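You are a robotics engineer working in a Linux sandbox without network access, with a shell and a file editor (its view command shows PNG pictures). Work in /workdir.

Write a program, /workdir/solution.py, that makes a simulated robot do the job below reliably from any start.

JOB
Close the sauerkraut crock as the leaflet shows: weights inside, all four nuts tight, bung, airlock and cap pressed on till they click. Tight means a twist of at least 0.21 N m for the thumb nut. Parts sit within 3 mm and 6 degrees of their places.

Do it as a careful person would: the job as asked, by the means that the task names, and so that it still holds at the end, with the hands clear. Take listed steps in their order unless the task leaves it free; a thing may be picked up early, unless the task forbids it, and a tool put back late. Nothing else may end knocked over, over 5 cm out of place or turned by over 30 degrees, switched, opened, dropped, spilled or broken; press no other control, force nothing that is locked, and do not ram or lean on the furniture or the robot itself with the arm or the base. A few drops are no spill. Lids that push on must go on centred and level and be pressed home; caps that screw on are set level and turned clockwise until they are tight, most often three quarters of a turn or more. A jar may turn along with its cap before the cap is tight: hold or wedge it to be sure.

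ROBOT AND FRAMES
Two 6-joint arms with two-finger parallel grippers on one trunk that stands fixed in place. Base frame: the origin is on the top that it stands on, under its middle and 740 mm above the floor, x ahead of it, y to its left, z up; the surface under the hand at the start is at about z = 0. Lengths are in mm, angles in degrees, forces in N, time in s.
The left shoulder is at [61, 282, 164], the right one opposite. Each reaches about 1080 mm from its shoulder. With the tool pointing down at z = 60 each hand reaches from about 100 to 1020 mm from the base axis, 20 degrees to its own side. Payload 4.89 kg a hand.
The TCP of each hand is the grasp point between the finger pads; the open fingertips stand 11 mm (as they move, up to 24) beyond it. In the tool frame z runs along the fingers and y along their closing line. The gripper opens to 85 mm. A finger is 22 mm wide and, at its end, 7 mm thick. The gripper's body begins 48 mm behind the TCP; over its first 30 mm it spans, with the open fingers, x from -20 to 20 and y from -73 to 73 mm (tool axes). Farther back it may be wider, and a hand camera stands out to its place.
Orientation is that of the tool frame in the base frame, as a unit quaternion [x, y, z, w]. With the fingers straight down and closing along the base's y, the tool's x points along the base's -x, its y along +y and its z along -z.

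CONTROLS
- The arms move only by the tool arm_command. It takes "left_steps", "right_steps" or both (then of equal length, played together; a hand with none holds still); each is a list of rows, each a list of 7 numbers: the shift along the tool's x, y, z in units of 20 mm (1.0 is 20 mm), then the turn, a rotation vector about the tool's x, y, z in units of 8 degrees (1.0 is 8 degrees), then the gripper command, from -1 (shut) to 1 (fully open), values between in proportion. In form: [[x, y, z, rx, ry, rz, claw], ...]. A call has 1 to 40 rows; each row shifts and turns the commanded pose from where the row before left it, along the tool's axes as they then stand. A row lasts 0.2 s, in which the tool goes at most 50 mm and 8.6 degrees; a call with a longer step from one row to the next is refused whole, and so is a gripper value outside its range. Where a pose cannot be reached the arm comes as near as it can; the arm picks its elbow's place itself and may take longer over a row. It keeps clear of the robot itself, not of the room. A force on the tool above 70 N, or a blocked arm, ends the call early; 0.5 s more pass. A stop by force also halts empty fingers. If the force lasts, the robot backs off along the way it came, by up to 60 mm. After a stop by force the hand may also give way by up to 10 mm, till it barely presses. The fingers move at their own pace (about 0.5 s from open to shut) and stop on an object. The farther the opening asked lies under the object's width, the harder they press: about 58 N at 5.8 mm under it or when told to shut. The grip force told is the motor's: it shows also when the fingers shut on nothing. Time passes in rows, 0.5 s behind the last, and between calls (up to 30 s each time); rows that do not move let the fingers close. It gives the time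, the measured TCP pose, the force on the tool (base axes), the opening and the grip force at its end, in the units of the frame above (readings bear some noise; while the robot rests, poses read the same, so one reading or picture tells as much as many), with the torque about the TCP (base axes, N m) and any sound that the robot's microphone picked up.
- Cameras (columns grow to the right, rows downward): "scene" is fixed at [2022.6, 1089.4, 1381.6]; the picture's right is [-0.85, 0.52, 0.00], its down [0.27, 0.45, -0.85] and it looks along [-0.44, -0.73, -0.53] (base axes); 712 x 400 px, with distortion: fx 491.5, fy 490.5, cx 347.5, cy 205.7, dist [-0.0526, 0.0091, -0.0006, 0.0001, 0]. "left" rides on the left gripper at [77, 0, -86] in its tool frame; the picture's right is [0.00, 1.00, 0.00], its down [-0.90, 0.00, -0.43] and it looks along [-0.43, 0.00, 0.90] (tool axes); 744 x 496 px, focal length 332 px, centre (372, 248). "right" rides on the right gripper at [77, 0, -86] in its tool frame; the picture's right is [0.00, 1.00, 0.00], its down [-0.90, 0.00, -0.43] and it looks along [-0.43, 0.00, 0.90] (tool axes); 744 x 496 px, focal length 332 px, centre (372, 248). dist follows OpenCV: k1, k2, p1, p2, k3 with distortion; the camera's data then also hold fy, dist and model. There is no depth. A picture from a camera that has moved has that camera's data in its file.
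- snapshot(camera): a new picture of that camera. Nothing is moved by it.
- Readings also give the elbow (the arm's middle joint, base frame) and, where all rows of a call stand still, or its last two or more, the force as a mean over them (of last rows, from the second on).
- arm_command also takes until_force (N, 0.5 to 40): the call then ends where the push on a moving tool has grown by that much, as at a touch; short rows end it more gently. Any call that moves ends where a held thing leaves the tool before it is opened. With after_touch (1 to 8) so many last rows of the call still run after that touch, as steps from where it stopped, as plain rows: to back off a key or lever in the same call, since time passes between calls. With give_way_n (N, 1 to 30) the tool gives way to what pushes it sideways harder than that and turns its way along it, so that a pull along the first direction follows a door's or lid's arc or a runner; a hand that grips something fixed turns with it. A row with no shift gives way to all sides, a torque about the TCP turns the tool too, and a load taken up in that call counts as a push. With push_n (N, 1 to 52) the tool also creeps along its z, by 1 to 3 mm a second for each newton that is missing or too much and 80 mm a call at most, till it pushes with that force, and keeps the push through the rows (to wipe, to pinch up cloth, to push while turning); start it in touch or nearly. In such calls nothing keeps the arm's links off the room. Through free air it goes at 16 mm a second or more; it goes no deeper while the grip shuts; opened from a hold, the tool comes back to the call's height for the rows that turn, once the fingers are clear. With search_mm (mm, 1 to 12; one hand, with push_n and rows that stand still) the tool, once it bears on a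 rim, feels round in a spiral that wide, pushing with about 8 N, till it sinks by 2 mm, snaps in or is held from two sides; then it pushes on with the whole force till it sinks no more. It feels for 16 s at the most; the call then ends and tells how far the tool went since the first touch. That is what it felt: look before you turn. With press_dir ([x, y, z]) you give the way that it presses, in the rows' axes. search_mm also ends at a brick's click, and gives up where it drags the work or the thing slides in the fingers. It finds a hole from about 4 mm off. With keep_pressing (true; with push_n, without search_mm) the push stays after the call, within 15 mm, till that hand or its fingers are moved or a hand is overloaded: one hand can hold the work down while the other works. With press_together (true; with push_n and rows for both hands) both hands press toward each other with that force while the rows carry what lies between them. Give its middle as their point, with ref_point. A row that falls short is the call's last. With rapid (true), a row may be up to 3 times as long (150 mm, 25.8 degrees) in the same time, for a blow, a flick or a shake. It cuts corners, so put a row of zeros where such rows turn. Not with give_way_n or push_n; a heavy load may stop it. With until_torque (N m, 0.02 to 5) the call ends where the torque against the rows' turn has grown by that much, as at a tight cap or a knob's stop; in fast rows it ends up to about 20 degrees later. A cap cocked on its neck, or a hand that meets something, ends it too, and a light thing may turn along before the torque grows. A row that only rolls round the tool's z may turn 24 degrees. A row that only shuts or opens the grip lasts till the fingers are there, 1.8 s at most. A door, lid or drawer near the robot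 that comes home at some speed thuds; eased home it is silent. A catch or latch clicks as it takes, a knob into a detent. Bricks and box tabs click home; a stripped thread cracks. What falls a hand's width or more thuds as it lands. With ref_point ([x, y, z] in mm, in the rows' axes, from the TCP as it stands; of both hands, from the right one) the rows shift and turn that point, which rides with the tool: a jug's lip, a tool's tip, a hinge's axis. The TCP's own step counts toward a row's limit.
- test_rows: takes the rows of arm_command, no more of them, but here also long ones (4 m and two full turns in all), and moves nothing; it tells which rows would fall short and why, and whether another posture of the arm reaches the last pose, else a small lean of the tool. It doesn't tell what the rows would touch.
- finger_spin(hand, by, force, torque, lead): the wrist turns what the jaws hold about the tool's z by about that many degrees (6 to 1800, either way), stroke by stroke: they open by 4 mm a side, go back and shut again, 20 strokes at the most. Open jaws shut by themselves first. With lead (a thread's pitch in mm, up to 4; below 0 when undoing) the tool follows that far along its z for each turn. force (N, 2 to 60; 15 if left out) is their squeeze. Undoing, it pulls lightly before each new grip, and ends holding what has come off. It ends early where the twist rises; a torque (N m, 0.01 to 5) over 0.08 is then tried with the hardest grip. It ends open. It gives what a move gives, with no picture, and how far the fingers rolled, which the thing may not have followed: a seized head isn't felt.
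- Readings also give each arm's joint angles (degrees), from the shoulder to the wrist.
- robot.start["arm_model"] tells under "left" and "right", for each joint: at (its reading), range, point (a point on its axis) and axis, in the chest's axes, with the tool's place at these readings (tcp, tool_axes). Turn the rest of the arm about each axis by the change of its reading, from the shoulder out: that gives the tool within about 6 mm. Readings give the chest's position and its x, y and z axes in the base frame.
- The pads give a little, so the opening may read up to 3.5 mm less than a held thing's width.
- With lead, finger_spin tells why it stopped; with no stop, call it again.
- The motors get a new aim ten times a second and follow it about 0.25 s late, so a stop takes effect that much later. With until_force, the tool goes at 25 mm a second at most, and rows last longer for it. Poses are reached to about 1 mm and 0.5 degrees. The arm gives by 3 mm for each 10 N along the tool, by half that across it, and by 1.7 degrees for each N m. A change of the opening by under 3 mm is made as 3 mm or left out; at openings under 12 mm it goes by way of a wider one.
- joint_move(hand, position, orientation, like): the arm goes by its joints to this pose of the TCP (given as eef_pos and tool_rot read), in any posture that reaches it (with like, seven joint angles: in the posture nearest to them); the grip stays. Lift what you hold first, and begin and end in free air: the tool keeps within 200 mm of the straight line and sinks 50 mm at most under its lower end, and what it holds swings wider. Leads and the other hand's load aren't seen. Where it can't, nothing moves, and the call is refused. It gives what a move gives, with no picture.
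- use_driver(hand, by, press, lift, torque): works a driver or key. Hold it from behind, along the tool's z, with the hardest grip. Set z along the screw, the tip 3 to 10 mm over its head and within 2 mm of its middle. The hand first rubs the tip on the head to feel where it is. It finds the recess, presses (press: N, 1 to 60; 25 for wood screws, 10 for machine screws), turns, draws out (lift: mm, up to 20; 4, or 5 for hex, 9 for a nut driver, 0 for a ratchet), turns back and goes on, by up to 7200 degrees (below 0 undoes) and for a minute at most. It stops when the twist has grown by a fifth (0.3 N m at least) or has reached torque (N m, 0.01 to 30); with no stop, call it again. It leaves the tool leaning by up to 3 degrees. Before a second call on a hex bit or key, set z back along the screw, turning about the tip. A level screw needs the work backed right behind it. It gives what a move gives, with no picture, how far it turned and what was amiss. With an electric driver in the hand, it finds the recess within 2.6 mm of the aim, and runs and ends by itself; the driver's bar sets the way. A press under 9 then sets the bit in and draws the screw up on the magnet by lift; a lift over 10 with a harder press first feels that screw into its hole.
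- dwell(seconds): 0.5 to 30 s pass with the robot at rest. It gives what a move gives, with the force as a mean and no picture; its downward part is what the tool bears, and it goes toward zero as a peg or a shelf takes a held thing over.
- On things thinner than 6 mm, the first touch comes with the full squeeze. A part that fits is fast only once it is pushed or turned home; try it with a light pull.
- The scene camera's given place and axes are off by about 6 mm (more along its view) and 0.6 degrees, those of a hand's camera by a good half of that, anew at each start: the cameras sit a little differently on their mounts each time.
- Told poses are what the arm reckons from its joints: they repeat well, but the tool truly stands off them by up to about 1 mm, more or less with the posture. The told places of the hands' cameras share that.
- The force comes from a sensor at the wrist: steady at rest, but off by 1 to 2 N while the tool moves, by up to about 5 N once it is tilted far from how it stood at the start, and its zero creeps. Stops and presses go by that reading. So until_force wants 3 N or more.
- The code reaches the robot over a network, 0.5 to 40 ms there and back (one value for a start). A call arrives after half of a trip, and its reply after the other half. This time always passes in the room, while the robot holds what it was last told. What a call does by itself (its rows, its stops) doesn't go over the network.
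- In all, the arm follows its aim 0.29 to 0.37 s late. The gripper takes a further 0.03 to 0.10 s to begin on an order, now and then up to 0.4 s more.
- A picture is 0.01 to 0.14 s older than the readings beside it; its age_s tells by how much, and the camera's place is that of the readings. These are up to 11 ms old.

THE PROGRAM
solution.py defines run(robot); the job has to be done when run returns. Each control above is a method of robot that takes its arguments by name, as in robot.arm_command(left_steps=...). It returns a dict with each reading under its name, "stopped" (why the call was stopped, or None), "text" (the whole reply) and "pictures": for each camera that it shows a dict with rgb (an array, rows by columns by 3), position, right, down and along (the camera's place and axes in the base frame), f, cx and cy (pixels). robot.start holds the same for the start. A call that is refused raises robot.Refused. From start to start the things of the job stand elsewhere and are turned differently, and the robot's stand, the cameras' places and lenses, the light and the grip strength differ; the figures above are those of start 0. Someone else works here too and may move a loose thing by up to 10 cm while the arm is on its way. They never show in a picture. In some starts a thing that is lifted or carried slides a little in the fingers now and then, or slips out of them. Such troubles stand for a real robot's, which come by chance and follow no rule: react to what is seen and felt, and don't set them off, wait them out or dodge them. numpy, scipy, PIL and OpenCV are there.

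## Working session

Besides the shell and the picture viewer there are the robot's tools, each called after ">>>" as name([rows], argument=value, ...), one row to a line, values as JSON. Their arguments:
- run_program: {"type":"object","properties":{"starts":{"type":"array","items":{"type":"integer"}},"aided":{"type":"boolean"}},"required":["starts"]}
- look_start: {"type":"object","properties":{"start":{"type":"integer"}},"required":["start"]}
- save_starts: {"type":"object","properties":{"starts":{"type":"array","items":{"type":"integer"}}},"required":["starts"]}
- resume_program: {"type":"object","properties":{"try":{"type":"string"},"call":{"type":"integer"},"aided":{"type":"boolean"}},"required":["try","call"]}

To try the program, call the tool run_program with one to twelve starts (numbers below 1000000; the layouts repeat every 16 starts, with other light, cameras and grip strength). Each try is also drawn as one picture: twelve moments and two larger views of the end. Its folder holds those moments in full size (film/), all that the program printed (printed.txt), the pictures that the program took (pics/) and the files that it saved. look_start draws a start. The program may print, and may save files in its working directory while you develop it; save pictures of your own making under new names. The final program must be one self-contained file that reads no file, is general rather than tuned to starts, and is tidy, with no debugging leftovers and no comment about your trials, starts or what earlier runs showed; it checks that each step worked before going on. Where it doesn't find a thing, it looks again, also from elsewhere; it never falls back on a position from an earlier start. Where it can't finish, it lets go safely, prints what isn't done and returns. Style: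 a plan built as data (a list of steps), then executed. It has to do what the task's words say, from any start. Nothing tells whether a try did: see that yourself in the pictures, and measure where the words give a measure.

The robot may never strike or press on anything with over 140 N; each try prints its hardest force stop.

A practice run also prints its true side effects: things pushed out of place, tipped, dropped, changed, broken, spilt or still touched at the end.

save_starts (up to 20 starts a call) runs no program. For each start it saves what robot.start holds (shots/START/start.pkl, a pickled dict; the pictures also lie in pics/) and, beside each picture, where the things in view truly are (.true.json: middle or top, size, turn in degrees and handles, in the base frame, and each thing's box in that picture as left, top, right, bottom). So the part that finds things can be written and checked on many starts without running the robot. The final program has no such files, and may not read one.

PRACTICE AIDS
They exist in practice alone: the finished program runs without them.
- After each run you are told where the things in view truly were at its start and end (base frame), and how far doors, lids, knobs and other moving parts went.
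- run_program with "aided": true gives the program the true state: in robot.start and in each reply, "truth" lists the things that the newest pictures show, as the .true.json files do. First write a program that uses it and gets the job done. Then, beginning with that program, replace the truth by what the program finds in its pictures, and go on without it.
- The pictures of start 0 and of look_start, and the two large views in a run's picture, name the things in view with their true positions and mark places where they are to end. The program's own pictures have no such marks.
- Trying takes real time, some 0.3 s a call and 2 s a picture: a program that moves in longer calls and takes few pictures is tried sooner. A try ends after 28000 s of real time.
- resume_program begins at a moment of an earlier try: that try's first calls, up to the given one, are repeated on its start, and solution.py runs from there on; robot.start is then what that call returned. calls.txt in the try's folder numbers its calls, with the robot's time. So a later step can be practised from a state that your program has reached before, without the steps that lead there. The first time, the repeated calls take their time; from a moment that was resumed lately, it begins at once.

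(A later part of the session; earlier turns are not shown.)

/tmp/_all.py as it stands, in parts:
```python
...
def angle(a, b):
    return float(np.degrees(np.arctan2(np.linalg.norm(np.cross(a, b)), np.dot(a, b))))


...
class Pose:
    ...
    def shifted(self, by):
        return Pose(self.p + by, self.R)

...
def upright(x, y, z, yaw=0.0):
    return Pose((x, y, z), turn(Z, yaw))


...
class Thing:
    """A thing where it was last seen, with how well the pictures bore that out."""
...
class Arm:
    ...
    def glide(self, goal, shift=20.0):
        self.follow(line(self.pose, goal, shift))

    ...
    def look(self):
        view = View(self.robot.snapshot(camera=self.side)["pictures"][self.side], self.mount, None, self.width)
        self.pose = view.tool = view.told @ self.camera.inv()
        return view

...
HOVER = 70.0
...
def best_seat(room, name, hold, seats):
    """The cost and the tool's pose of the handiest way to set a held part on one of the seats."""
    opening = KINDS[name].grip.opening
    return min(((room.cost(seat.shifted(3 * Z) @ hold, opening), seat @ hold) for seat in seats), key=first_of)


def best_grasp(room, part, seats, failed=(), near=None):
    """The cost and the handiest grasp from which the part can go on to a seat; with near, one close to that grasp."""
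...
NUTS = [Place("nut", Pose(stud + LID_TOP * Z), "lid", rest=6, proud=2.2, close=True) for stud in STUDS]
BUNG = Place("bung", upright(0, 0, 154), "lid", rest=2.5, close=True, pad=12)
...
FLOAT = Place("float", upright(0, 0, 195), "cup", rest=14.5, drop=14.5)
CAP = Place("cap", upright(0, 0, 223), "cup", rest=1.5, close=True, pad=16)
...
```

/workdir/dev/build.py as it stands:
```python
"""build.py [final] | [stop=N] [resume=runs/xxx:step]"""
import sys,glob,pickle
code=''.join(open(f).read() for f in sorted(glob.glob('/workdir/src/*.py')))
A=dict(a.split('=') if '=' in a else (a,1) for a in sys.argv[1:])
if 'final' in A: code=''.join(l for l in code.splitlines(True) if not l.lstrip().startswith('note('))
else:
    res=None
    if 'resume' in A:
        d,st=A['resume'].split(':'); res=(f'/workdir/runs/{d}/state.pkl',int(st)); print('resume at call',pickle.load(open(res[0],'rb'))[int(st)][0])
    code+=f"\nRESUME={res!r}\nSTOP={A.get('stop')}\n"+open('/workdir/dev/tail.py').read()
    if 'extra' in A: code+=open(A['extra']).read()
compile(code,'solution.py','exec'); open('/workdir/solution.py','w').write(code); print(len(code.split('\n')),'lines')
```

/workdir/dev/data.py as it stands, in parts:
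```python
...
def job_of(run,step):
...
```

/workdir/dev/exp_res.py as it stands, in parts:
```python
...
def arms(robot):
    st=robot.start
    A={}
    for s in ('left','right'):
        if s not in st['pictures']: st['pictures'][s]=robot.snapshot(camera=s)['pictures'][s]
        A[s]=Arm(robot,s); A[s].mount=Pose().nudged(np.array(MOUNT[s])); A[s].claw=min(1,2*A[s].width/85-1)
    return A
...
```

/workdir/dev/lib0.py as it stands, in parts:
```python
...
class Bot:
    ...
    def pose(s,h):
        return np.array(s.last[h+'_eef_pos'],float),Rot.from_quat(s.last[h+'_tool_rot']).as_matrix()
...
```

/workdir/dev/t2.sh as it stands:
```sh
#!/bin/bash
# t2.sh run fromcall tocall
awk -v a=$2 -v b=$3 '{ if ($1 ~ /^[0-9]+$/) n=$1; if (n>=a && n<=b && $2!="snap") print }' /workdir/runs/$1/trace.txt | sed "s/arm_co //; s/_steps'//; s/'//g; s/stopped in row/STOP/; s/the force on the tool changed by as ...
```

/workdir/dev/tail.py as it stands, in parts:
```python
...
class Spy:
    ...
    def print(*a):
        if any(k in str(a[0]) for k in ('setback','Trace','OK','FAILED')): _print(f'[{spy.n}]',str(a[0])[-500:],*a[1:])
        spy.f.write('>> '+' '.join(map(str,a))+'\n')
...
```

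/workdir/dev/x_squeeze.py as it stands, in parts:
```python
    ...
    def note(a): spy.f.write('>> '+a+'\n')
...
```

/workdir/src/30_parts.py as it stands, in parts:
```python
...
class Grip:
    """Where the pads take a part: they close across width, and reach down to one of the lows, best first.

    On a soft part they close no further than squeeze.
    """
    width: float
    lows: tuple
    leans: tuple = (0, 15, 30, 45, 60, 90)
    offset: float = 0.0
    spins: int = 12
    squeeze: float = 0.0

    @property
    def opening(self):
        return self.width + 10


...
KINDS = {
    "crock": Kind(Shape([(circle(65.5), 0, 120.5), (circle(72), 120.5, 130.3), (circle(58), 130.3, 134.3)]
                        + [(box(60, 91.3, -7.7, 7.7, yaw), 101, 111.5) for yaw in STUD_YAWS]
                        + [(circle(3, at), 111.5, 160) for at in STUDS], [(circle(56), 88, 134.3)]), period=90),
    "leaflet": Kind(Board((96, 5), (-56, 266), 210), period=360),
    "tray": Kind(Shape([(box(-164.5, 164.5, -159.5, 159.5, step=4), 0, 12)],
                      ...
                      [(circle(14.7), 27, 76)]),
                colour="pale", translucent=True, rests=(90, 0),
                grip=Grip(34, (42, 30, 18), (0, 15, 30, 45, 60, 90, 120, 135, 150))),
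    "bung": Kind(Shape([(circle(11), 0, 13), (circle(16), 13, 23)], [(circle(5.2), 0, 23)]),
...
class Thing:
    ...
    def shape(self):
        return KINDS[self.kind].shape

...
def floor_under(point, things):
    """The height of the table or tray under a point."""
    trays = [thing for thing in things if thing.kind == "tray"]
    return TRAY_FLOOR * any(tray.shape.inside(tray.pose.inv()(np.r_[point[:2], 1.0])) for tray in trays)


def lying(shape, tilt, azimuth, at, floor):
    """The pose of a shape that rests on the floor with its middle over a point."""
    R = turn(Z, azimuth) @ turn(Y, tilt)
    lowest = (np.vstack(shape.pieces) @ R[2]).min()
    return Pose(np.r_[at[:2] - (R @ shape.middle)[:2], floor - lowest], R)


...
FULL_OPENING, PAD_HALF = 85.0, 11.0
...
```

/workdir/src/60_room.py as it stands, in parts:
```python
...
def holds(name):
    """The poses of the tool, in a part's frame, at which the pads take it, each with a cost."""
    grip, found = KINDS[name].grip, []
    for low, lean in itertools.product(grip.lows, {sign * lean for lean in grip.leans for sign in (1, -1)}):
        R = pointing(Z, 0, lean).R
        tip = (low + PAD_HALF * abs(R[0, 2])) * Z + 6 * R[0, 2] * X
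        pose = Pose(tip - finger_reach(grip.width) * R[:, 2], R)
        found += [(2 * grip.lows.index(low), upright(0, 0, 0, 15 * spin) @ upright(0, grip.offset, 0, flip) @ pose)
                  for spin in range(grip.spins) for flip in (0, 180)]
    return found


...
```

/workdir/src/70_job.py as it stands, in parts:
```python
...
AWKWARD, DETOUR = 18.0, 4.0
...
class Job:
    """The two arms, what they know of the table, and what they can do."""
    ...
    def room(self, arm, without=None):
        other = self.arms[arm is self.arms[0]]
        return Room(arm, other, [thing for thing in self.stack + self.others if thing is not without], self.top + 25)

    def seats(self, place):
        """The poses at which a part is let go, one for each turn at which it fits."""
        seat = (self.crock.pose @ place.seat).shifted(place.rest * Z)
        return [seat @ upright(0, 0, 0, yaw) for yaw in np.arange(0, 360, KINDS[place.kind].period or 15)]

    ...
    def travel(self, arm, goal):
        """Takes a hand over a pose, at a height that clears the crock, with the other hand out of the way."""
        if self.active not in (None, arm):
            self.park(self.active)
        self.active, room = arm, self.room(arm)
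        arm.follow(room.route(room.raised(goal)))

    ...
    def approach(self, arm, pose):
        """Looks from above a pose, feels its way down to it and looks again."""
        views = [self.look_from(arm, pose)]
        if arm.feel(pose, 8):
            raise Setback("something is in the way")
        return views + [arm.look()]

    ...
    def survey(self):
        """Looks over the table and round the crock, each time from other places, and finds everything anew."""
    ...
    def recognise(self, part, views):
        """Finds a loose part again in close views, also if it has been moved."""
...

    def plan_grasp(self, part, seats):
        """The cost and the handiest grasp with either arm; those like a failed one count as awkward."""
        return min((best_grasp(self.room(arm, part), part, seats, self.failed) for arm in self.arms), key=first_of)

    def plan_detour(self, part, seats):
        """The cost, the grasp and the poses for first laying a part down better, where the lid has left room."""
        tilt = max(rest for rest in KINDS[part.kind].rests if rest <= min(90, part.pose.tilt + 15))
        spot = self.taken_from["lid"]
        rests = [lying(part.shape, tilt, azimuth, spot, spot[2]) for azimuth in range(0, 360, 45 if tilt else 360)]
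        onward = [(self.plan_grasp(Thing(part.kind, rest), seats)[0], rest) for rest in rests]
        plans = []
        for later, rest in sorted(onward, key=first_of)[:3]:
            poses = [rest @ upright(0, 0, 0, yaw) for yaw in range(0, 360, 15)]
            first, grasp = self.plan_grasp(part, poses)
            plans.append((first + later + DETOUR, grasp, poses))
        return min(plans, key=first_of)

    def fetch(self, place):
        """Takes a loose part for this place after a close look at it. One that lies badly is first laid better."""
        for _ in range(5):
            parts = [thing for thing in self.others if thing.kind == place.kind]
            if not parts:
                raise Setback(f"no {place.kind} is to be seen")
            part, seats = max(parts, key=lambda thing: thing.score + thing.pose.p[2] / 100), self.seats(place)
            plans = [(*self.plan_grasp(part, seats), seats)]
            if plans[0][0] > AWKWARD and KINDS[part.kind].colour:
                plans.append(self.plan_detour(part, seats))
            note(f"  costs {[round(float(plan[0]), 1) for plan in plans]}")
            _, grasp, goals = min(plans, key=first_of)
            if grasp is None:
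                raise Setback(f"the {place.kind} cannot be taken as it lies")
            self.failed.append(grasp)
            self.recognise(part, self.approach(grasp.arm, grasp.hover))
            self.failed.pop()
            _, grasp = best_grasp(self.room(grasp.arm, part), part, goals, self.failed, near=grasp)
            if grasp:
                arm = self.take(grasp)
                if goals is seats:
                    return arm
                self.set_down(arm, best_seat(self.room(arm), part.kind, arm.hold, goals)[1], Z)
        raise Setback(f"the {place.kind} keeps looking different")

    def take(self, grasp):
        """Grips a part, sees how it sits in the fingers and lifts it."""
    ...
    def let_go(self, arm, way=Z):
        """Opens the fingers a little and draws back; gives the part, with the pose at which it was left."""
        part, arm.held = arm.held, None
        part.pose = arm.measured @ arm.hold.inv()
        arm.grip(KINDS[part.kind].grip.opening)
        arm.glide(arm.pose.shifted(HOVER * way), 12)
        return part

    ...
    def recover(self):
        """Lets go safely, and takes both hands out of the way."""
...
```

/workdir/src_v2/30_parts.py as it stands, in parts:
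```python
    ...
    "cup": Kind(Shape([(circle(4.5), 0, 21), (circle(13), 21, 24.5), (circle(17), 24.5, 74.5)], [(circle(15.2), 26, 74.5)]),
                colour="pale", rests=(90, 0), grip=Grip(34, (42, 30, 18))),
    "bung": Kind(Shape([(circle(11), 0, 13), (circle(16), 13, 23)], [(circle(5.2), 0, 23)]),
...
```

```bash
cd /workdir; grep -H "slipped\|left the tool" runs/*/trace.txt | sed 's/runs.//; s/.trace.txt//' | cut -c1-130 | grep -v "^02[234]" | awk '{print substr($0,1,130)}' | head -30; echo; grep -H "in hand" runs/019*/trace.txt runs/021*/trace.txt | python3 -c "
import sys,re,numpy as np
for l in sys.stdin:
    v=np.array(re.search(r'\[(.*?)\]',l)[1].split(),float)
    if np.abs(v).max()>1.8: print(l.strip()[5:110])
"
```

```text
017_start0:34 t=83.0 arm_co {'right_steps': 8} p=[462.4, -99.6, 91.1] w=0.0 g=46.3 F=[0.2, 0.2, -0.1] stopped in row 5 (right hand
017_start0:>>   setback: the weight slipped out of the fingers
018_start9:>>   setback: the gasket slipped out of the fingers
018_start9:87 t=189.8 arm_co {'right_steps': 18} p=[427.6, 21.5, 166.3] w=0.0 g=46.9 F=[0.1, 0.2, 0.0] stopped in row 1 (right han
019_start0:549 t=1706.6 arm_co {'left_steps': 4} p=[503.0, 37.7, 284.0] w=24.0 g=0.3 F=[-0.6, -0.3, -0.6] stopped in row 3 (left h
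019_start9:609 t=1965.4 arm_co {'left_steps': 4} p=[402.0, 74.2, 275.5] w=24.0 g=0.1 F=[-0.1, 0.7, 0.0] stopped in row 2 (left han
021_start33:392 t=1332.6 arm_co {'left_steps': 1} p=[450.3, 226.6, 41.7] w=30.0 g=5.4 F=[0.9, 1.4, 1.0] stopped in row 1 (left han
021_start33:394 t=1333.8 arm_co {'left_steps': 4, 'until_force': 20} p=[450.2, 226.7, 59.0] w=28.0 g=0.0 F=[0.6, 1.5, 0.6] stopped
021_start33:>>   setback: the bung slipped out of the fingers
021_start34:465 t=1492.5 arm_co {'left_steps': 4} p=[509.2, 15.8, 279.9] w=23.1 g=0.1 F=[0.8, -0.1, -0.8] stopped in row 3 (left h
021_start36:467 t=1482.5 arm_co {'right_steps': 4} p=[509.6, -39.1, 250.3] w=12.0 g=0.1 F=[1.0, 0.9, 0.1] stopped in row 4 (right 
021_start36:612 t=1842.5 arm_co {'left_steps': 4} p=[509.9, -38.1, 280.5] w=24.0 g=0.0 F=[-0.5, 0.1, -0.1] stopped in row 3 (left 
021_start44:399 t=1329.3 arm_co {'left_steps': 1} p=[375.6, 276.9, 36.2] w=30.0 g=4.7 F=[0.6, 0.6, 0.4] stopped in row 1 (left han
021_start44:401 t=1330.5 arm_co {'left_steps': 5, 'until_force': 20} p=[375.4, 276.9, 51.7] w=27.5 g=0.1 F=[0.7, 1.1, -0.1] stoppe
021_start44:>>   setback: the bung slipped out of the fingers
021_start46:495 t=1531.9 arm_co {'left_steps': 4} p=[514.5, -33.3, 277.0] w=24.1 g=0.0 F=[-0.1, 1.4, 0.5] stopped in row 3 (left h

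019_start0/trace.txt:>>   in hand [-0.5  0.1  4.6 -0.6 -1.8 -0.7] (0.65)
019_start0/trace.txt:>>   in hand [ 1.4  0.1 -1.7 -0.   4.6  0.1] (0.59)
019_start0/trace.txt:>>   in hand [-0.9  0.1  1.1 -0.  -4.5  0.2] (0.78)
019_start0/trace.txt:>>   in hand [-2.   0.3  2.4  0.1 -0.8  0. ] (0.57)
019_start0/trace.txt:>>   in hand [-1.1 -0.1  2.   0.1  0.2  0. ] (0.86)
019_start13/trace.txt:>>   in hand [-0.7 -0.1  1.3 -0.6  1.9 -0.1] (0.73)
019_start13/trace.txt:>>   in hand [ 0.6  0.1  0.4 -0.1  4.  -0.2] (0.65)
019_start13/trace.txt:>>   in hand [ 1.3  0.  -0.5  0.3  5.9  0.2] (0.67)
019_start13/trace.txt:>>   in hand [-3.2 -0.6  3.8 -0.4 -1.3  0. ] (0.59)
019_start13/trace.txt:>>   in hand [ 3.3 -0.3 -4.3 -0.1  0.9 -0.5] (0.39)
019_start13/trace.txt:>>   in hand [-2.5  0.1  4.4  0.1 -0.1  0.8] (0.54)
019_start13/trace.txt:>>   in hand [-1.   0.   2.   0.6  0.8  0. ] (0.70)
019_start5/trace.txt:>>   in hand [-0.7  0.1  2.  -0.   1.8 -0.1] (0.76)
019_start9/trace.txt:>>   in hand [ 0.8  0.  -0.4 -0.2  2.2 -0.2] (0.76)
019_start9/trace.txt:>>   in hand [ 0.2  0.2 -2.4 -0.2 -0.7 -0.5] (0.79)
019_start9/trace.txt:>>   in hand [-0.3 -0.1  0.   0.5 -2.8 -0.3] (0.70)
019_start9/trace.txt:>>   in hand [ 0.1  0.  -0.1  0.1  1.9  0.4] (0.68)
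019_start9/trace.txt:>>   in hand [-2.4 -0.2  1.4 -0.1 -3.6  0.2] (0.83)
019_start9/trace.txt:>>   in hand [ 0.4  0.1 -0.5  0.2  2.1  0.6] (0.64)
019_start9/trace.txt:>>   in hand [-1.9 -0.   1.9  0.1 -1.2 -0. ] (0.68)
019_start9/trace.txt:>>   in hand [-0.8 -0.   1.7  0.1  2.1  0.1] (0.77)
021_start33/trace.txt:>>   in hand [ 6.7  0.1 -4.  -0.   0.  -0. ] (0.26)
021_start33/trace.txt:>>   in hand [ 6.6  0.2 -3.8  0.   0.   0. ] (0.25)
021_start33/trace.txt:>>   in hand [ 6.9  0.2 -4.1  0.   0.   0. ] (0.27)
021_start36/trace.txt:>>   in hand [-1.  -0.8  0.7 -0.7 -3.4  1.3] (0.65)
021_start36/trace.txt:>>   in hand [ 2.4  0.  -2.4 -0.  -0.  -0. ] (0.31)
021_start39/trace.txt:>>   in hand [-0.  -0.   1.9  0.  -0.  -0. ] (0.53)
021_start40/trace.txt:>>   in hand [ 0.  0.  2.  0. -0.  0.] (0.55)
021_start42/trace.txt:>>   in hand [-0.   0.   2.5  0.  -0.  -0. ] (0.53)
021_start42/trace.txt:>>   in hand [-1.8  0.   3.2 -0.  -0.  -0. ] (0.14)
021_start43/trace.txt:>>   in hand [0.  0.  4.2 0.  0.  0. ] (0.47)
021_start43/trace.txt:>>   in hand [-0.   0.  -5.4 -0.  -0.   0. ] (0.75)
```

```bash
cd /workdir; dev/t2.sh 017_start0 30 36 200; echo; dev/t2.sh 018_start9 80 90 200; grep -n "setback\|====" runs/018_start9/trace.txt | head -20; dev/t2.sh 021_start43 400 460 150 | grep -B6 -A3 "in hand" | head -40
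```

```text
30 {right: 1} p=[462.1,-99.9,119.2] w=85.2 g=0.0 [0.1,0.1,0.4] 
31 {right: 1} p=[462.0,-99.9,119.5] w=24.0 g=0.1 [0.3,0.7,0.4] 
32 {right: 18,uf: 5} p=[462.6,-99.4,49.1] w=24.0 g=0.1 [0.2,0.7,0.1] 
33 {right: 1} p=[462.6,-99.4,49.1] w=13.9 g=57.5 [0.7,0.9,0.4] 
34 {right: 8} p=[462.4,-99.6,91.1] w=0.0 g=46.3 [0.2,0.2,-0.1] STOP 5 (right hand): the held thing left the tool
>>   setback: the weight slipped out of the fingers
35 {right: 19} p=[288.3,-310.0,649.8] w=0.0 g=46.5 [0.5,-0.1,-0.3] 
36 {left: 1} p=[290.1,306.7,651.1] w=85.2 g=0.1 [0.1,0.3,-0.1] 

80 {right: 7} p=[457.9,-360.4,107.8] w=10.5 g=58.6 [-0.1,-0.1,-1.1] 
      T crock gasket [498.0,-309.0,86.0] yaw 94.0 tilt 0 z [82.0,89.0]
81 {right: 16} p=[461.5,23.6,239.8] w=10.5 g=58.5 [0.3,-0.2,-0.8] 
      T crock gasket [457.0,89.0,217.0] yaw 136.0 tilt 0 z [213.0,221.0]
83 {right: 3} p=[426.9,21.3,200.2] w=10.5 g=58.2 [-0.2,0.1,-0.6] 
      T crock gasket [422.0,87.0,178.0] yaw 136.0 tilt 0 z [174.0,182.0]
>>   in hand [-0.7 -0.7 -0.5 -0.6 -0.1  0.1] (0.71)
85 {right: 1} p=[426.9,21.3,201.1] w=10.5 g=58.7 [-0.5,-0.1,-0.3] 
86 {right: 12,uf: 4} p=[427.5,21.6,166.7] w=0.0 g=45.9 [0.1,0.2,0.0] 
      T crock gasket [421.0,86.0,134.0] yaw 139.0 tilt 0 z [130.0,138.0]
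>>   setback: the gasket slipped out of the fingers
87 {right: 18} p=[427.6,21.5,166.3] w=0.0 g=46.9 [0.1,0.2,0.0] STOP 1 (right hand): the held thing left the tool
>>   setback: the right arm was held up
88 {right: 18} p=[289.6,-308.5,650.9] w=0.0 g=47.5 [-0.1,0.3,0.0] 
89 {left: 1} p=[289.5,308.1,650.3] w=85.3 g=0.0 [-0.2,-0.2,-0.1] 
90 {left: 10} p=[419.4,220.5,399.7] w=85.3 g=0.1 [0.0,1.5,-1.5] 
17:==== step 0 at call 0
62:==== step 1 at call 25
97:==== step 2 at call 48
130:==== step 3 at call 71
153:>>   setback: the gasket slipped out of the fingers
155:>>   setback: the right arm was held up
182:>>   setback: no gasket is to be seen
213:>>   setback: the gasket is not where it was
244:>>   setback: the gasket is not where it was
412 {left: 5} p=[441.7,299.5,103.6] w=29.3 g=6.3 [0.3,0.2,-2.2] 
      T rubber bung [436.0,293.0,76.0] yaw -158.0 tilt 0 z [64.0,87.0]
413 {left: 13} p=[581.3,152.5,244.0] w=29.3 g=5.9 [0.0,0.6,-2.0] 
      T rubber bung [577.0,145.0,216.0] yaw -146.0 tilt 0 z [204.0,227.0]
415 {left: 2} p=[563.5,128.4,223.1] w=29.3 g=6.0 [0.2,0.2,-1.3] 
      T rubber bung [559.0,121.0,195.0] yaw -146.0 tilt 0 z [183.0,206.0]
>>   in hand [-0.3  0.   0.6  0.   0.   0. ] (0.56)
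>>   track lid [-0.5 -0.3  0.1] (0.61) 1
417 {left: 1} p=[563.2,127.1,222.5] w=29.3 g=5.9 [0.3,0.9,-2.0] 
418 {left: 6,uf: 4} p=[563.3,125.9,205.0] w=31.6 g=20.6 [0.4,0.7,-1.8] 
--
      T airlock cup [539.0,490.0,70.0] yaw -113.0 tilt 90 z [50.0,91.0]
456 {left: 20} p=[568.9,112.5,320.1] w=32.8 g=52.0 [-2.8,-1.8,0.0] 
      T airlock cup [578.0,107.0,295.0] yaw 162.0 tilt 2 z [256.0,333.0]
      T crock leaflet [204.0,26.0,133.0] yaw 87.0 tilt 0 z [0.0,265.0]
458 {left: 4} p=[549.5,126.9,255.2] w=32.8 g=52.1 [-2.9,-2.1,0.2] 
      T airlock cup [559.0,121.0,230.0] yaw 162.0 tilt 2 z [191.0,268.0]
>>   in hand [-0.3  0.  -0.3  0.  -0.  -0. ] (0.69)
>>   track lid [ 1.  -0.6 -0.1] (0.59) 1
460 {left: 1} p=[550.4,125.7,255.2] w=32.8 g=52.0 [-2.9,-1.5,0.0] 
```

```bash
cd /workdir; python3 - <<'E'
def sub(p,old,new):
    s=open(p).read(); assert s.count(old)==1,(p,old,s.count(old)); open(p,'w').write(s.replace(old,new))
sub('src/30_parts.py','leans: tuple = (0, 15, 30, 45, 60, 90)','leans: tuple = (0, 15, 30, 45, 60, 90, 120, 135, 150)')
sub('src/30_parts.py','''rests=(90, 0),
                grip=Grip(34, (42, 30, 18), (0, 15, 30, 45, 60, 90, 120, 135, 150))),''','''rests=(90, 0), grip=Grip(34, (42, 30, 18))),''')
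sub('src/60_room.py','''    grip, found = KINDS[name].grip, []
''','''    grip, height, found = KINDS[name].grip, KINDS[name].shape.bounds[1, 2], []
''')
sub('src/60_room.py','''        tip = (low + PAD_HALF * abs(R[0, 2])) * Z + 6 * R[0, 2] * X
''','''        corner = PAD_HALF * abs(R[0, 2])
        tip = (low + corner if abs(lean) <= 90 else min(low + corner, height - 2 - corner)) * Z + 6 * R[0, 2] * X
''')
sub('src/70_job.py','''        tilt = max(rest for rest in KINDS[part.kind].rests if rest <= min(90, part.pose.tilt + 15))
''','''        tilt = min(90, round(part.pose.tilt))
''')
E
cat > dev/t_flip.py <<'E'
import sys,time; sys.path.insert(0,'/workdir/dev')
from data import *
rng=np.random.default_rng(int(sys.argv[1]))
for run in sys.argv[2:]:
  for place,step,tilts in ((NUTS[1],7,(43,90,180)),(BUNG,11,(68,180)),(FLOAT,13,(90,180)),(CAP,14,(180,))):
    job=job_of(run,step); job.taken_from=pickle.load(open(f'runs/{run}/state.pkl','rb'))[step][1]['taken']
    part=[t for t in job.others if t.kind==place.kind][0]; seats=job.seats(place)
    for tilt in tilts:
        part.pose=lying(part.shape,tilt,rng.uniform(0,360),part.middle,floor_under(part.middle,job.others)); t0=time.time()
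        c,g=job.plan_grasp(part,seats); d=job.plan_detour(part,seats) if c>AWKWARD else (0,None)
        g=g if c<=AWKWARD or c<d[0] else d[1]
        print(run,place.kind,tilt,'%.1f %.1f'%(c,d[0]),g and (g.arm.side,round(angle(g.pose.axis,-Z))),'%.0fs'%(time.time()-t0),flush=True)
E
export OMP_NUM_THREADS=1; (timeout 550 python3 dev/t_flip.py 1 021_start33 021_start35 021_start39 > /tmp/b1.txt 2>&1 &); timeout 550 python3 dev/t_flip.py 2 021_start34 021_start40 021_start46; cat /tmp/b1.txt
```

```text
021_start34 nut 43 4.3 0.0 ('left', 28) 3s
021_start34 nut 90 10.9 0.0 ('left', 45) 1s
021_start34 nut 180 inf 27.2 ('left', 45) 23s
021_start34 bung 68 7.4 0.0 ('left', 38) 2s
021_start34 bung 180 inf 27.2 ('left', 60) 21s
021_start34 float 90 13.8 0.0 ('left', 33) 1s
021_start34 float 180 inf 28.5 ('right', 60) 25s
021_start34 cap 180 inf 27.0 ('left', 45) 28s
021_start40 nut 43 6.1 0.0 ('right', 22) 2s
021_start40 nut 90 inf 16.9 ('right', 15) 13s
021_start40 nut 180 inf 26.4 ('right', 45) 21s
021_start40 bung 68 7.8 0.0 ('left', 38) 1s
021_start40 bung 180 inf 27.2 ('right', 45) 18s
021_start40 float 90 11.8 0.0 ('left', 45) 2s
021_start40 float 180 inf 55.6 ('right', 45) 25s
021_start40 cap 180 inf 76.9 ('right', 30) 30s
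021_start46 nut 43 4.5 0.0 ('left', 13) 2s
021_start46 nut 90 inf 18.1 ('left', 0) 14s
021_start46 nut 180 inf 29.2 ('right', 30) 19s
021_start46 bung 68 7.8 0.0 ('left', 39) 1s
021_start46 bung 180 inf 27.8 ('right', 30) 16s
021_start46 float 90 11.7 0.0 ('left', 45) 1s
021_start46 float 180 inf 116.1 ('right', 45) 27s
021_start46 cap 180 inf 141.2 ('right', 30) 30s
021_start33 nut 43 4.4 0.0 ('left', 13) 2s
021_start33 nut 90 inf 16.2 ('right', 0) 12s
021_start33 nut 180 inf 26.9 ('left', 45) 17s
021_start33 bung 68 7.9 0.0 ('left', 23) 2s
021_start33 bung 180 inf 27.1 ('left', 45) 24s
021_start33 float 90 11.9 0.0 ('left', 45) 1s
021_start33 float 180 inf 29.2 ('left', 60) 26s
021_start33 cap 180 inf 28.4 ('left', 60) 29s
021_start35 nut 43 4.5 0.0 ('right', 13) 2s
021_start35 nut 90 inf inf None 11s
021_start35 nut 180 inf 41.3 ('right', 45) 14s
021_start35 bung 68 8.7 0.0 ('right', 23) 1s
021_start35 bung 180 inf 27.6 ('left', 60) 19s
021_start35 float 90 11.7 0.0 ('left', 45) 1s
021_start35 float 180 inf 104.1 ('right', 45) 21s
021_start35 cap 180 inf 36.6 ('left', 45) 29s
021_start39 nut 43 6.5 0.0 ('left', 11) 3s
021_start39 nut 90 11.6 0.0 ('left', 45) 1s
021_start39 nut 180 inf 48.5 ('right', 30) 20s
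021_start39 bung 68 8.9 0.0 ('left', 8) 2s
021_start39 bung 180 inf 65.1 ('left', 60) 21s
021_start39 float 90 11.4 0.0 ('left', 45) 1s
021_start39 float 180 inf 86.6 ('left', 60) 19s
021_start39 cap 180 inf 90.6 ('left', 60) 33s
```

```bash
cd /workdir; python3 - <<'E'
p='src/70_job.py'; s=open(p).read()
old=s[s.index('    def plan_detour'):s.index('    def fetch')]
new='''    def plan_detour(self, part, seats):
        """The cost, the grasp and the poses for first laying a part down better, on the spot or where the lid lay."""
        tilt, plans = min(90, round(part.pose.tilt)), [(np.inf, None, None)]
        for spot in (part.middle, self.taken_from["lid"]):
            rests = [lying(part.shape, tilt, azimuth, spot, floor_under(spot, self.others)) for azimuth in range(0, 360, 45)]
            onward = [(self.plan_grasp(part, seats, rest)[0], rest) for rest in rests]
            for later, rest in sorted(onward, key=first_of)[:3]:
                poses = [rest @ upright(0, 0, 0, yaw) for yaw in range(0, 360, 15)]
                first, grasp = self.plan_grasp(part, poses)
                plans.append((first + later + DETOUR, grasp, poses))
        return min(plans, key=first_of)

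'''
s=s.replace(old,new)
old=s[s.index('    def plan_grasp'):s.index('    def plan_detour')]
new='''    def plan_grasp(self, part, seats, at=None):
        """The cost and the handiest grasp with either arm, were the part at that pose."""
        moved = Thing(part.kind, at) if at else part
        return min((best_grasp(self.room(arm, part), moved, seats, self.failed) for arm in self.arms), key=first_of)

'''
s=s.replace(old,new); open(p,'w').write(s)
E
cat > dev/x_mischief.py <<'E'

def mischief(job,kind,tilt,height,rng):
    parts=[t for t in job.others if t.kind==kind and not getattr(t,'done',0)]
    if not parts: return
    part=parts[rng.integers(len(parts))]; part.done=1
    tray=max((t for t in job.others if t.kind=='tray'),key=lambda t:t.pose.p[1])
    spots=[tray.pose([*rng.uniform(-95,95,2),0]) for _ in range(30)]
    spot=max(spots,key=lambda s:min(np.linalg.norm((t.middle-s)[:2]) for t in job.others if t.kind!='tray' and t is not part))
    poses=[lying(part.shape,tilt,az,spot,4+height)@upright(0,0,0,yaw) for az in range(0,360,45) for yaw in range(0,360,15)]
    cost,g=job.plan_grasp(part,poses); note(f'MISCHIEF {kind} {tilt} from {height} cost {cost:.0f}')
    if g is None or cost>60: return
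    job.recognise(part,job.approach(g.arm,g.hover))
    _,g=best_grasp(job.room(g.arm,part),part,poses,near=g)
    if not g: return
    arm=job.take(g); cost,pose=best_seat(job.room(arm),kind,arm.hold,poses)
    job.travel(arm,pose.shifted(HOVER*Z)); arm.glide(pose); t=job.let_go(arm); t.done=1
    t.pose=t.pose.shifted(-height*Z); job.others.append(t); arm.look()
def all_mischief(job):
    rng=np.random.default_rng(int(abs(job.arms[0].robot.start0['pictures']['left']['rgb'].sum()))%1000)
    for kind,tilt,h in (('nut',125,60),('nut',rng.choice([60,90]),rng.choice([30,90])),('bung',rng.choice([90,125]),60),('float',rng.choice([90,125]),30),('cap',125,60)):
        try: mischief(job,kind,tilt,h,rng)
        except Setback as e: print('mischief setback',e); job.recover()
    job.recover(); job.errand=None; job.survey()
    for t in job.others:
        if KINDS[t.kind].colour: note(f'   S {t.kind} {t.pose(t.shape.bounds.mean(0))} tilt {t.pose.tilt:.0f} {t.score:.2f}')
PLAN=[PLAN[0],PLAN[1],PLAN[4],PLAN[5],('mischief',all_mischief),*[(f'nut {i}',Job.put,p) for i,p in enumerate(NUTS)],*PLAN[11:15]]
ATTEMPTS=3
_carry=carry_out
def carry_out(job,name,*a):
    ok=_carry(job,name,*a)
    if not ok:
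        print('FAILED step',name)
        with contextlib.suppress(Setback): job.recover()
    return ok or name.startswith(('nut','put the float'))
E
python3 dev/build.py extra=dev/x_mischief.py; export OMP_NUM_THREADS=1; (timeout 400 python3 dev/t_flip.py 1 021_start35 021_start39 > /tmp/b1.txt 2>&1 &); timeout 400 python3 dev/t_flip.py 2 021_start40 021_start46; cat /tmp/b1.txt
```

```text
1764 lines
021_start40 nut 43 6.1 0.0 ('right', 22) 2s
021_start40 nut 90 inf 17.2 ('right', 15) 25s
021_start40 nut 180 inf 26.4 ('right', 45) 37s
021_start40 bung 68 7.8 0.0 ('left', 39) 1s
021_start40 bung 180 inf 27.2 ('right', 45) 26s
021_start40 float 90 11.7 0.0 ('left', 45) 1s
021_start40 float 180 inf 27.0 ('left', 45) 42s
021_start40 cap 180 inf 26.2 ('left', 45) 48s
021_start46 nut 43 4.4 0.0 ('left', 28) 2s
021_start46 nut 90 inf 16.4 ('left', 0) 24s
021_start46 nut 180 inf 28.4 ('right', 30) 31s
021_start46 bung 68 7.8 0.0 ('left', 39) 1s
021_start46 bung 180 inf 27.8 ('right', 30) 29s
021_start46 float 90 11.8 0.0 ('left', 45) 2s
021_start46 float 180 inf 27.0 ('left', 45) 46s
021_start46 cap 180 inf 25.8 ('left', 45) 55s
021_start35 nut 43 4.5 0.0 ('right', 13) 2s
021_start35 nut 90 inf 15.6 ('right', 0) 23s
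021_start35 nut 180 inf 41.3 ('right', 45) 29s
021_start35 bung 68 7.6 0.0 ('left', 23) 2s
021_start35 bung 180 inf 27.3 ('right', 60) 36s
021_start35 float 90 11.7 0.0 ('left', 45) 1s
021_start35 float 180 inf 26.9 ('left', 45) 43s
021_start35 cap 180 inf 25.8 ('left', 45) 48s
021_start39 nut 43 4.7 0.0 ('left', 16) 3s
021_start39 nut 90 29.5 16.5 ('left', 0) 27s
021_start39 nut 180 inf 44.8 ('right', 30) 35s
021_start39 bung 68 8.2 0.0 ('right', 23) 1s
021_start39 bung 180 inf 32.5 ('left', 60) 35s
021_start39 float 90 inf 23.8 ('left', 30) 27s
021_start39 float 180 inf 27.5 ('left', 45) 38s
```

```bash
cd /workdir; ls; ls dev src runs | head -120; wc -l src/*.py; cat dev/x_mischief.py; cat dev/build.py
```

```text
dev
pics
runs
shots
solution.py
src
src_v0
src_v1
src_v2
src_v3
src_v4
start0
dev:
ba0.py
ba1.py
bench_rec.py
bench_survey.py
build.py
data.py
dims.py
exp2.py
exp3.py
exp4.py
exp5.py
exp6.py
exp_head.py
exp_res.py
final_err.py
lib0.py
mont.py
t1.py
t2.py
t2.sh
t3.py
t_47.py
t_absent.py
t_bias.py
t_cup.py
t_cupfit.py
t_cupfit2.py
t_cupview.py
t_cv2.py
t_find.py
t_fl.py
t_flip.py
t_float.py
t_float2.py
t_glare.py
t_inhand.py
t_leaf.py
t_null.py
t_nut.py
t_p2.py
t_p3.py
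t_plan.py
t_resurvey.py
t_slide.py
t_sq.py
tab.py
tail.py
tr.sh
viz.py
x_leaf.py
x_mischief.py
x_squeeze.py

runs:
002_start1
003_start0
004_start0
006_start0
006_start2
007_start0
008_start0
009_start0
010_start0
011_start0
012_start0
013_start0
014_start0
015_start16
015_start17
015_start18
015_start19
015_start20
015_start21
015_start22
015_start23
016_start24
016_start25
016_start26
016_start27
016_start28
016_start29
016_start30
016_start31
017_start0
017_start13
017_start2
017_start9
018_start0
018_start13
018_start2
018_start9
019_start0
019_start13
019_start5
019_start9
020_start11
020_start4
020_start9
021_start33
021_start34
021_start35
021_start36
021_start38
021_start39
021_start40
021_start42
021_start43
021_start44
021_start46
021_start47
022_start33
024_start44

src:
10_geometry.py
20_shapes.py
30_parts.py
40_fit.py
45_find.py
   99 src/10_geometry.py
  147 src/20_shapes.py
  165 src/30_parts.py
  172 src/40_fit.py
  162 src/45_find.py
  217 src/50_arm.py
  138 src/60_room.py
  500 src/70_job.py
   50 src/80_plan.py
 1650 total

def mischief(job,kind,tilt,height,rng):
    parts=[t for t in job.others if t.kind==kind and not getattr(t,'done',0)]
    if not parts: return
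    part=parts[rng.integers(len(parts))]; part.done=1
    tray=max((t for t in job.others if t.kind=='tray'),key=lambda t:t.pose.p[1])
    spots=[tray.pose([*rng.uniform(-95,95,2),0]) for _ in range(30)]
    spot=max(spots,key=lambda s:min(np.linalg.norm((t.middle-s)[:2]) for t in job.others if t.kind!='tray' and t is not part))
    poses=[lying(part.shape,tilt,az,spot,4+height)@upright(0,0,0,yaw) for az in range(0,360,45) for yaw in range(0,360,15)]
    cost,g=job.plan_grasp(part,poses); note(f'MISCHIEF {kind} {tilt} from {height} cost {cost:.0f}')
    if g is None or cost>60: return
    job.recognise(part,job.approach(g.arm,g.hover))
    _,g=best_grasp(job.room(g.arm,part),part,poses,near=g)
    if not g: return
    arm=job.take(g); cost,pose=best_seat(job.room(arm),kind,arm.hold,poses)
    job.travel(arm,pose.shifted(HOVER*Z)); arm.glide(pose); t=job.let_go(arm); t.done=1
    t.pose=t.pose.shifted(-height*Z); job.others.append(t); arm.look()
def all_mischief(job):
    rng=np.random.default_rng(int(abs(job.arms[0].robot.start0['pictures']['left']['rgb'].sum()))%1000)
    for kind,tilt,h in (('nut',125,60),('nut',rng.choice([60,90]),rng.choice([30,90])),('bung',rng.choice([90,125]),60),('float',rng.choice([90,125]),30),('cap',125,60)):
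        try: mischief(job,kind,tilt,h,rng)
        except Setback as e: print('mischief setback',e); job.recover()
    job.recover(); job.errand=None; job.survey()
    for t in job.others:
        if KINDS[t.kind].colour: note(f'   S {t.kind} {t.pose(t.shape.bounds.mean(0))} tilt {t.pose.tilt:.0f} {t.score:.2f}')
PLAN=[PLAN[0],PLAN[1],PLAN[4],PLAN[5],('mischief',all_mischief),*[(f'nut {i}',Job.put,p) for i,p in enumerate(NUTS)],*PLAN[11:15]]
ATTEMPTS=3
_carry=carry_out
def carry_out(job,name,*a):
    ok=_carry(job,name,*a)
    if not ok:
        print('FAILED step',name)
        with contextlib.suppress(Setback): job.recover()
    return ok or name.startswith(('nut','put the float'))
"""build.py [final] | [stop=N] [resume=runs/xxx:step]"""
import sys,glob,pickle
code=''.join(open(f).read() for f in sorted(glob.glob('/workdir/src/*.py')))
A=dict(a.split('=') if '=' in a else (a,1) for a in sys.argv[1:])
if 'final' in A: code=''.join(l for l in code.splitlines(True) if not l.lstrip().startswith('note('))
else:
    res=None
    if 'resume' in A:
        d,st=A['resume'].split(':'); res=(f'/workdir/runs/{d}/state.pkl',int(st)); print('resume at call',pickle.load(open(res[0],'rb'))[int(st)][0])
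    code+=f"\nRESUME={res!r}\nSTOP={A.get('stop')}\n"+open('/workdir/dev/tail.py').read()
    if 'extra' in A: code+=open(A['extra']).read()
compile(code,'solution.py','exec'); open('/workdir/solution.py','w').write(code); print(len(code.split('\n')),'lines')
```

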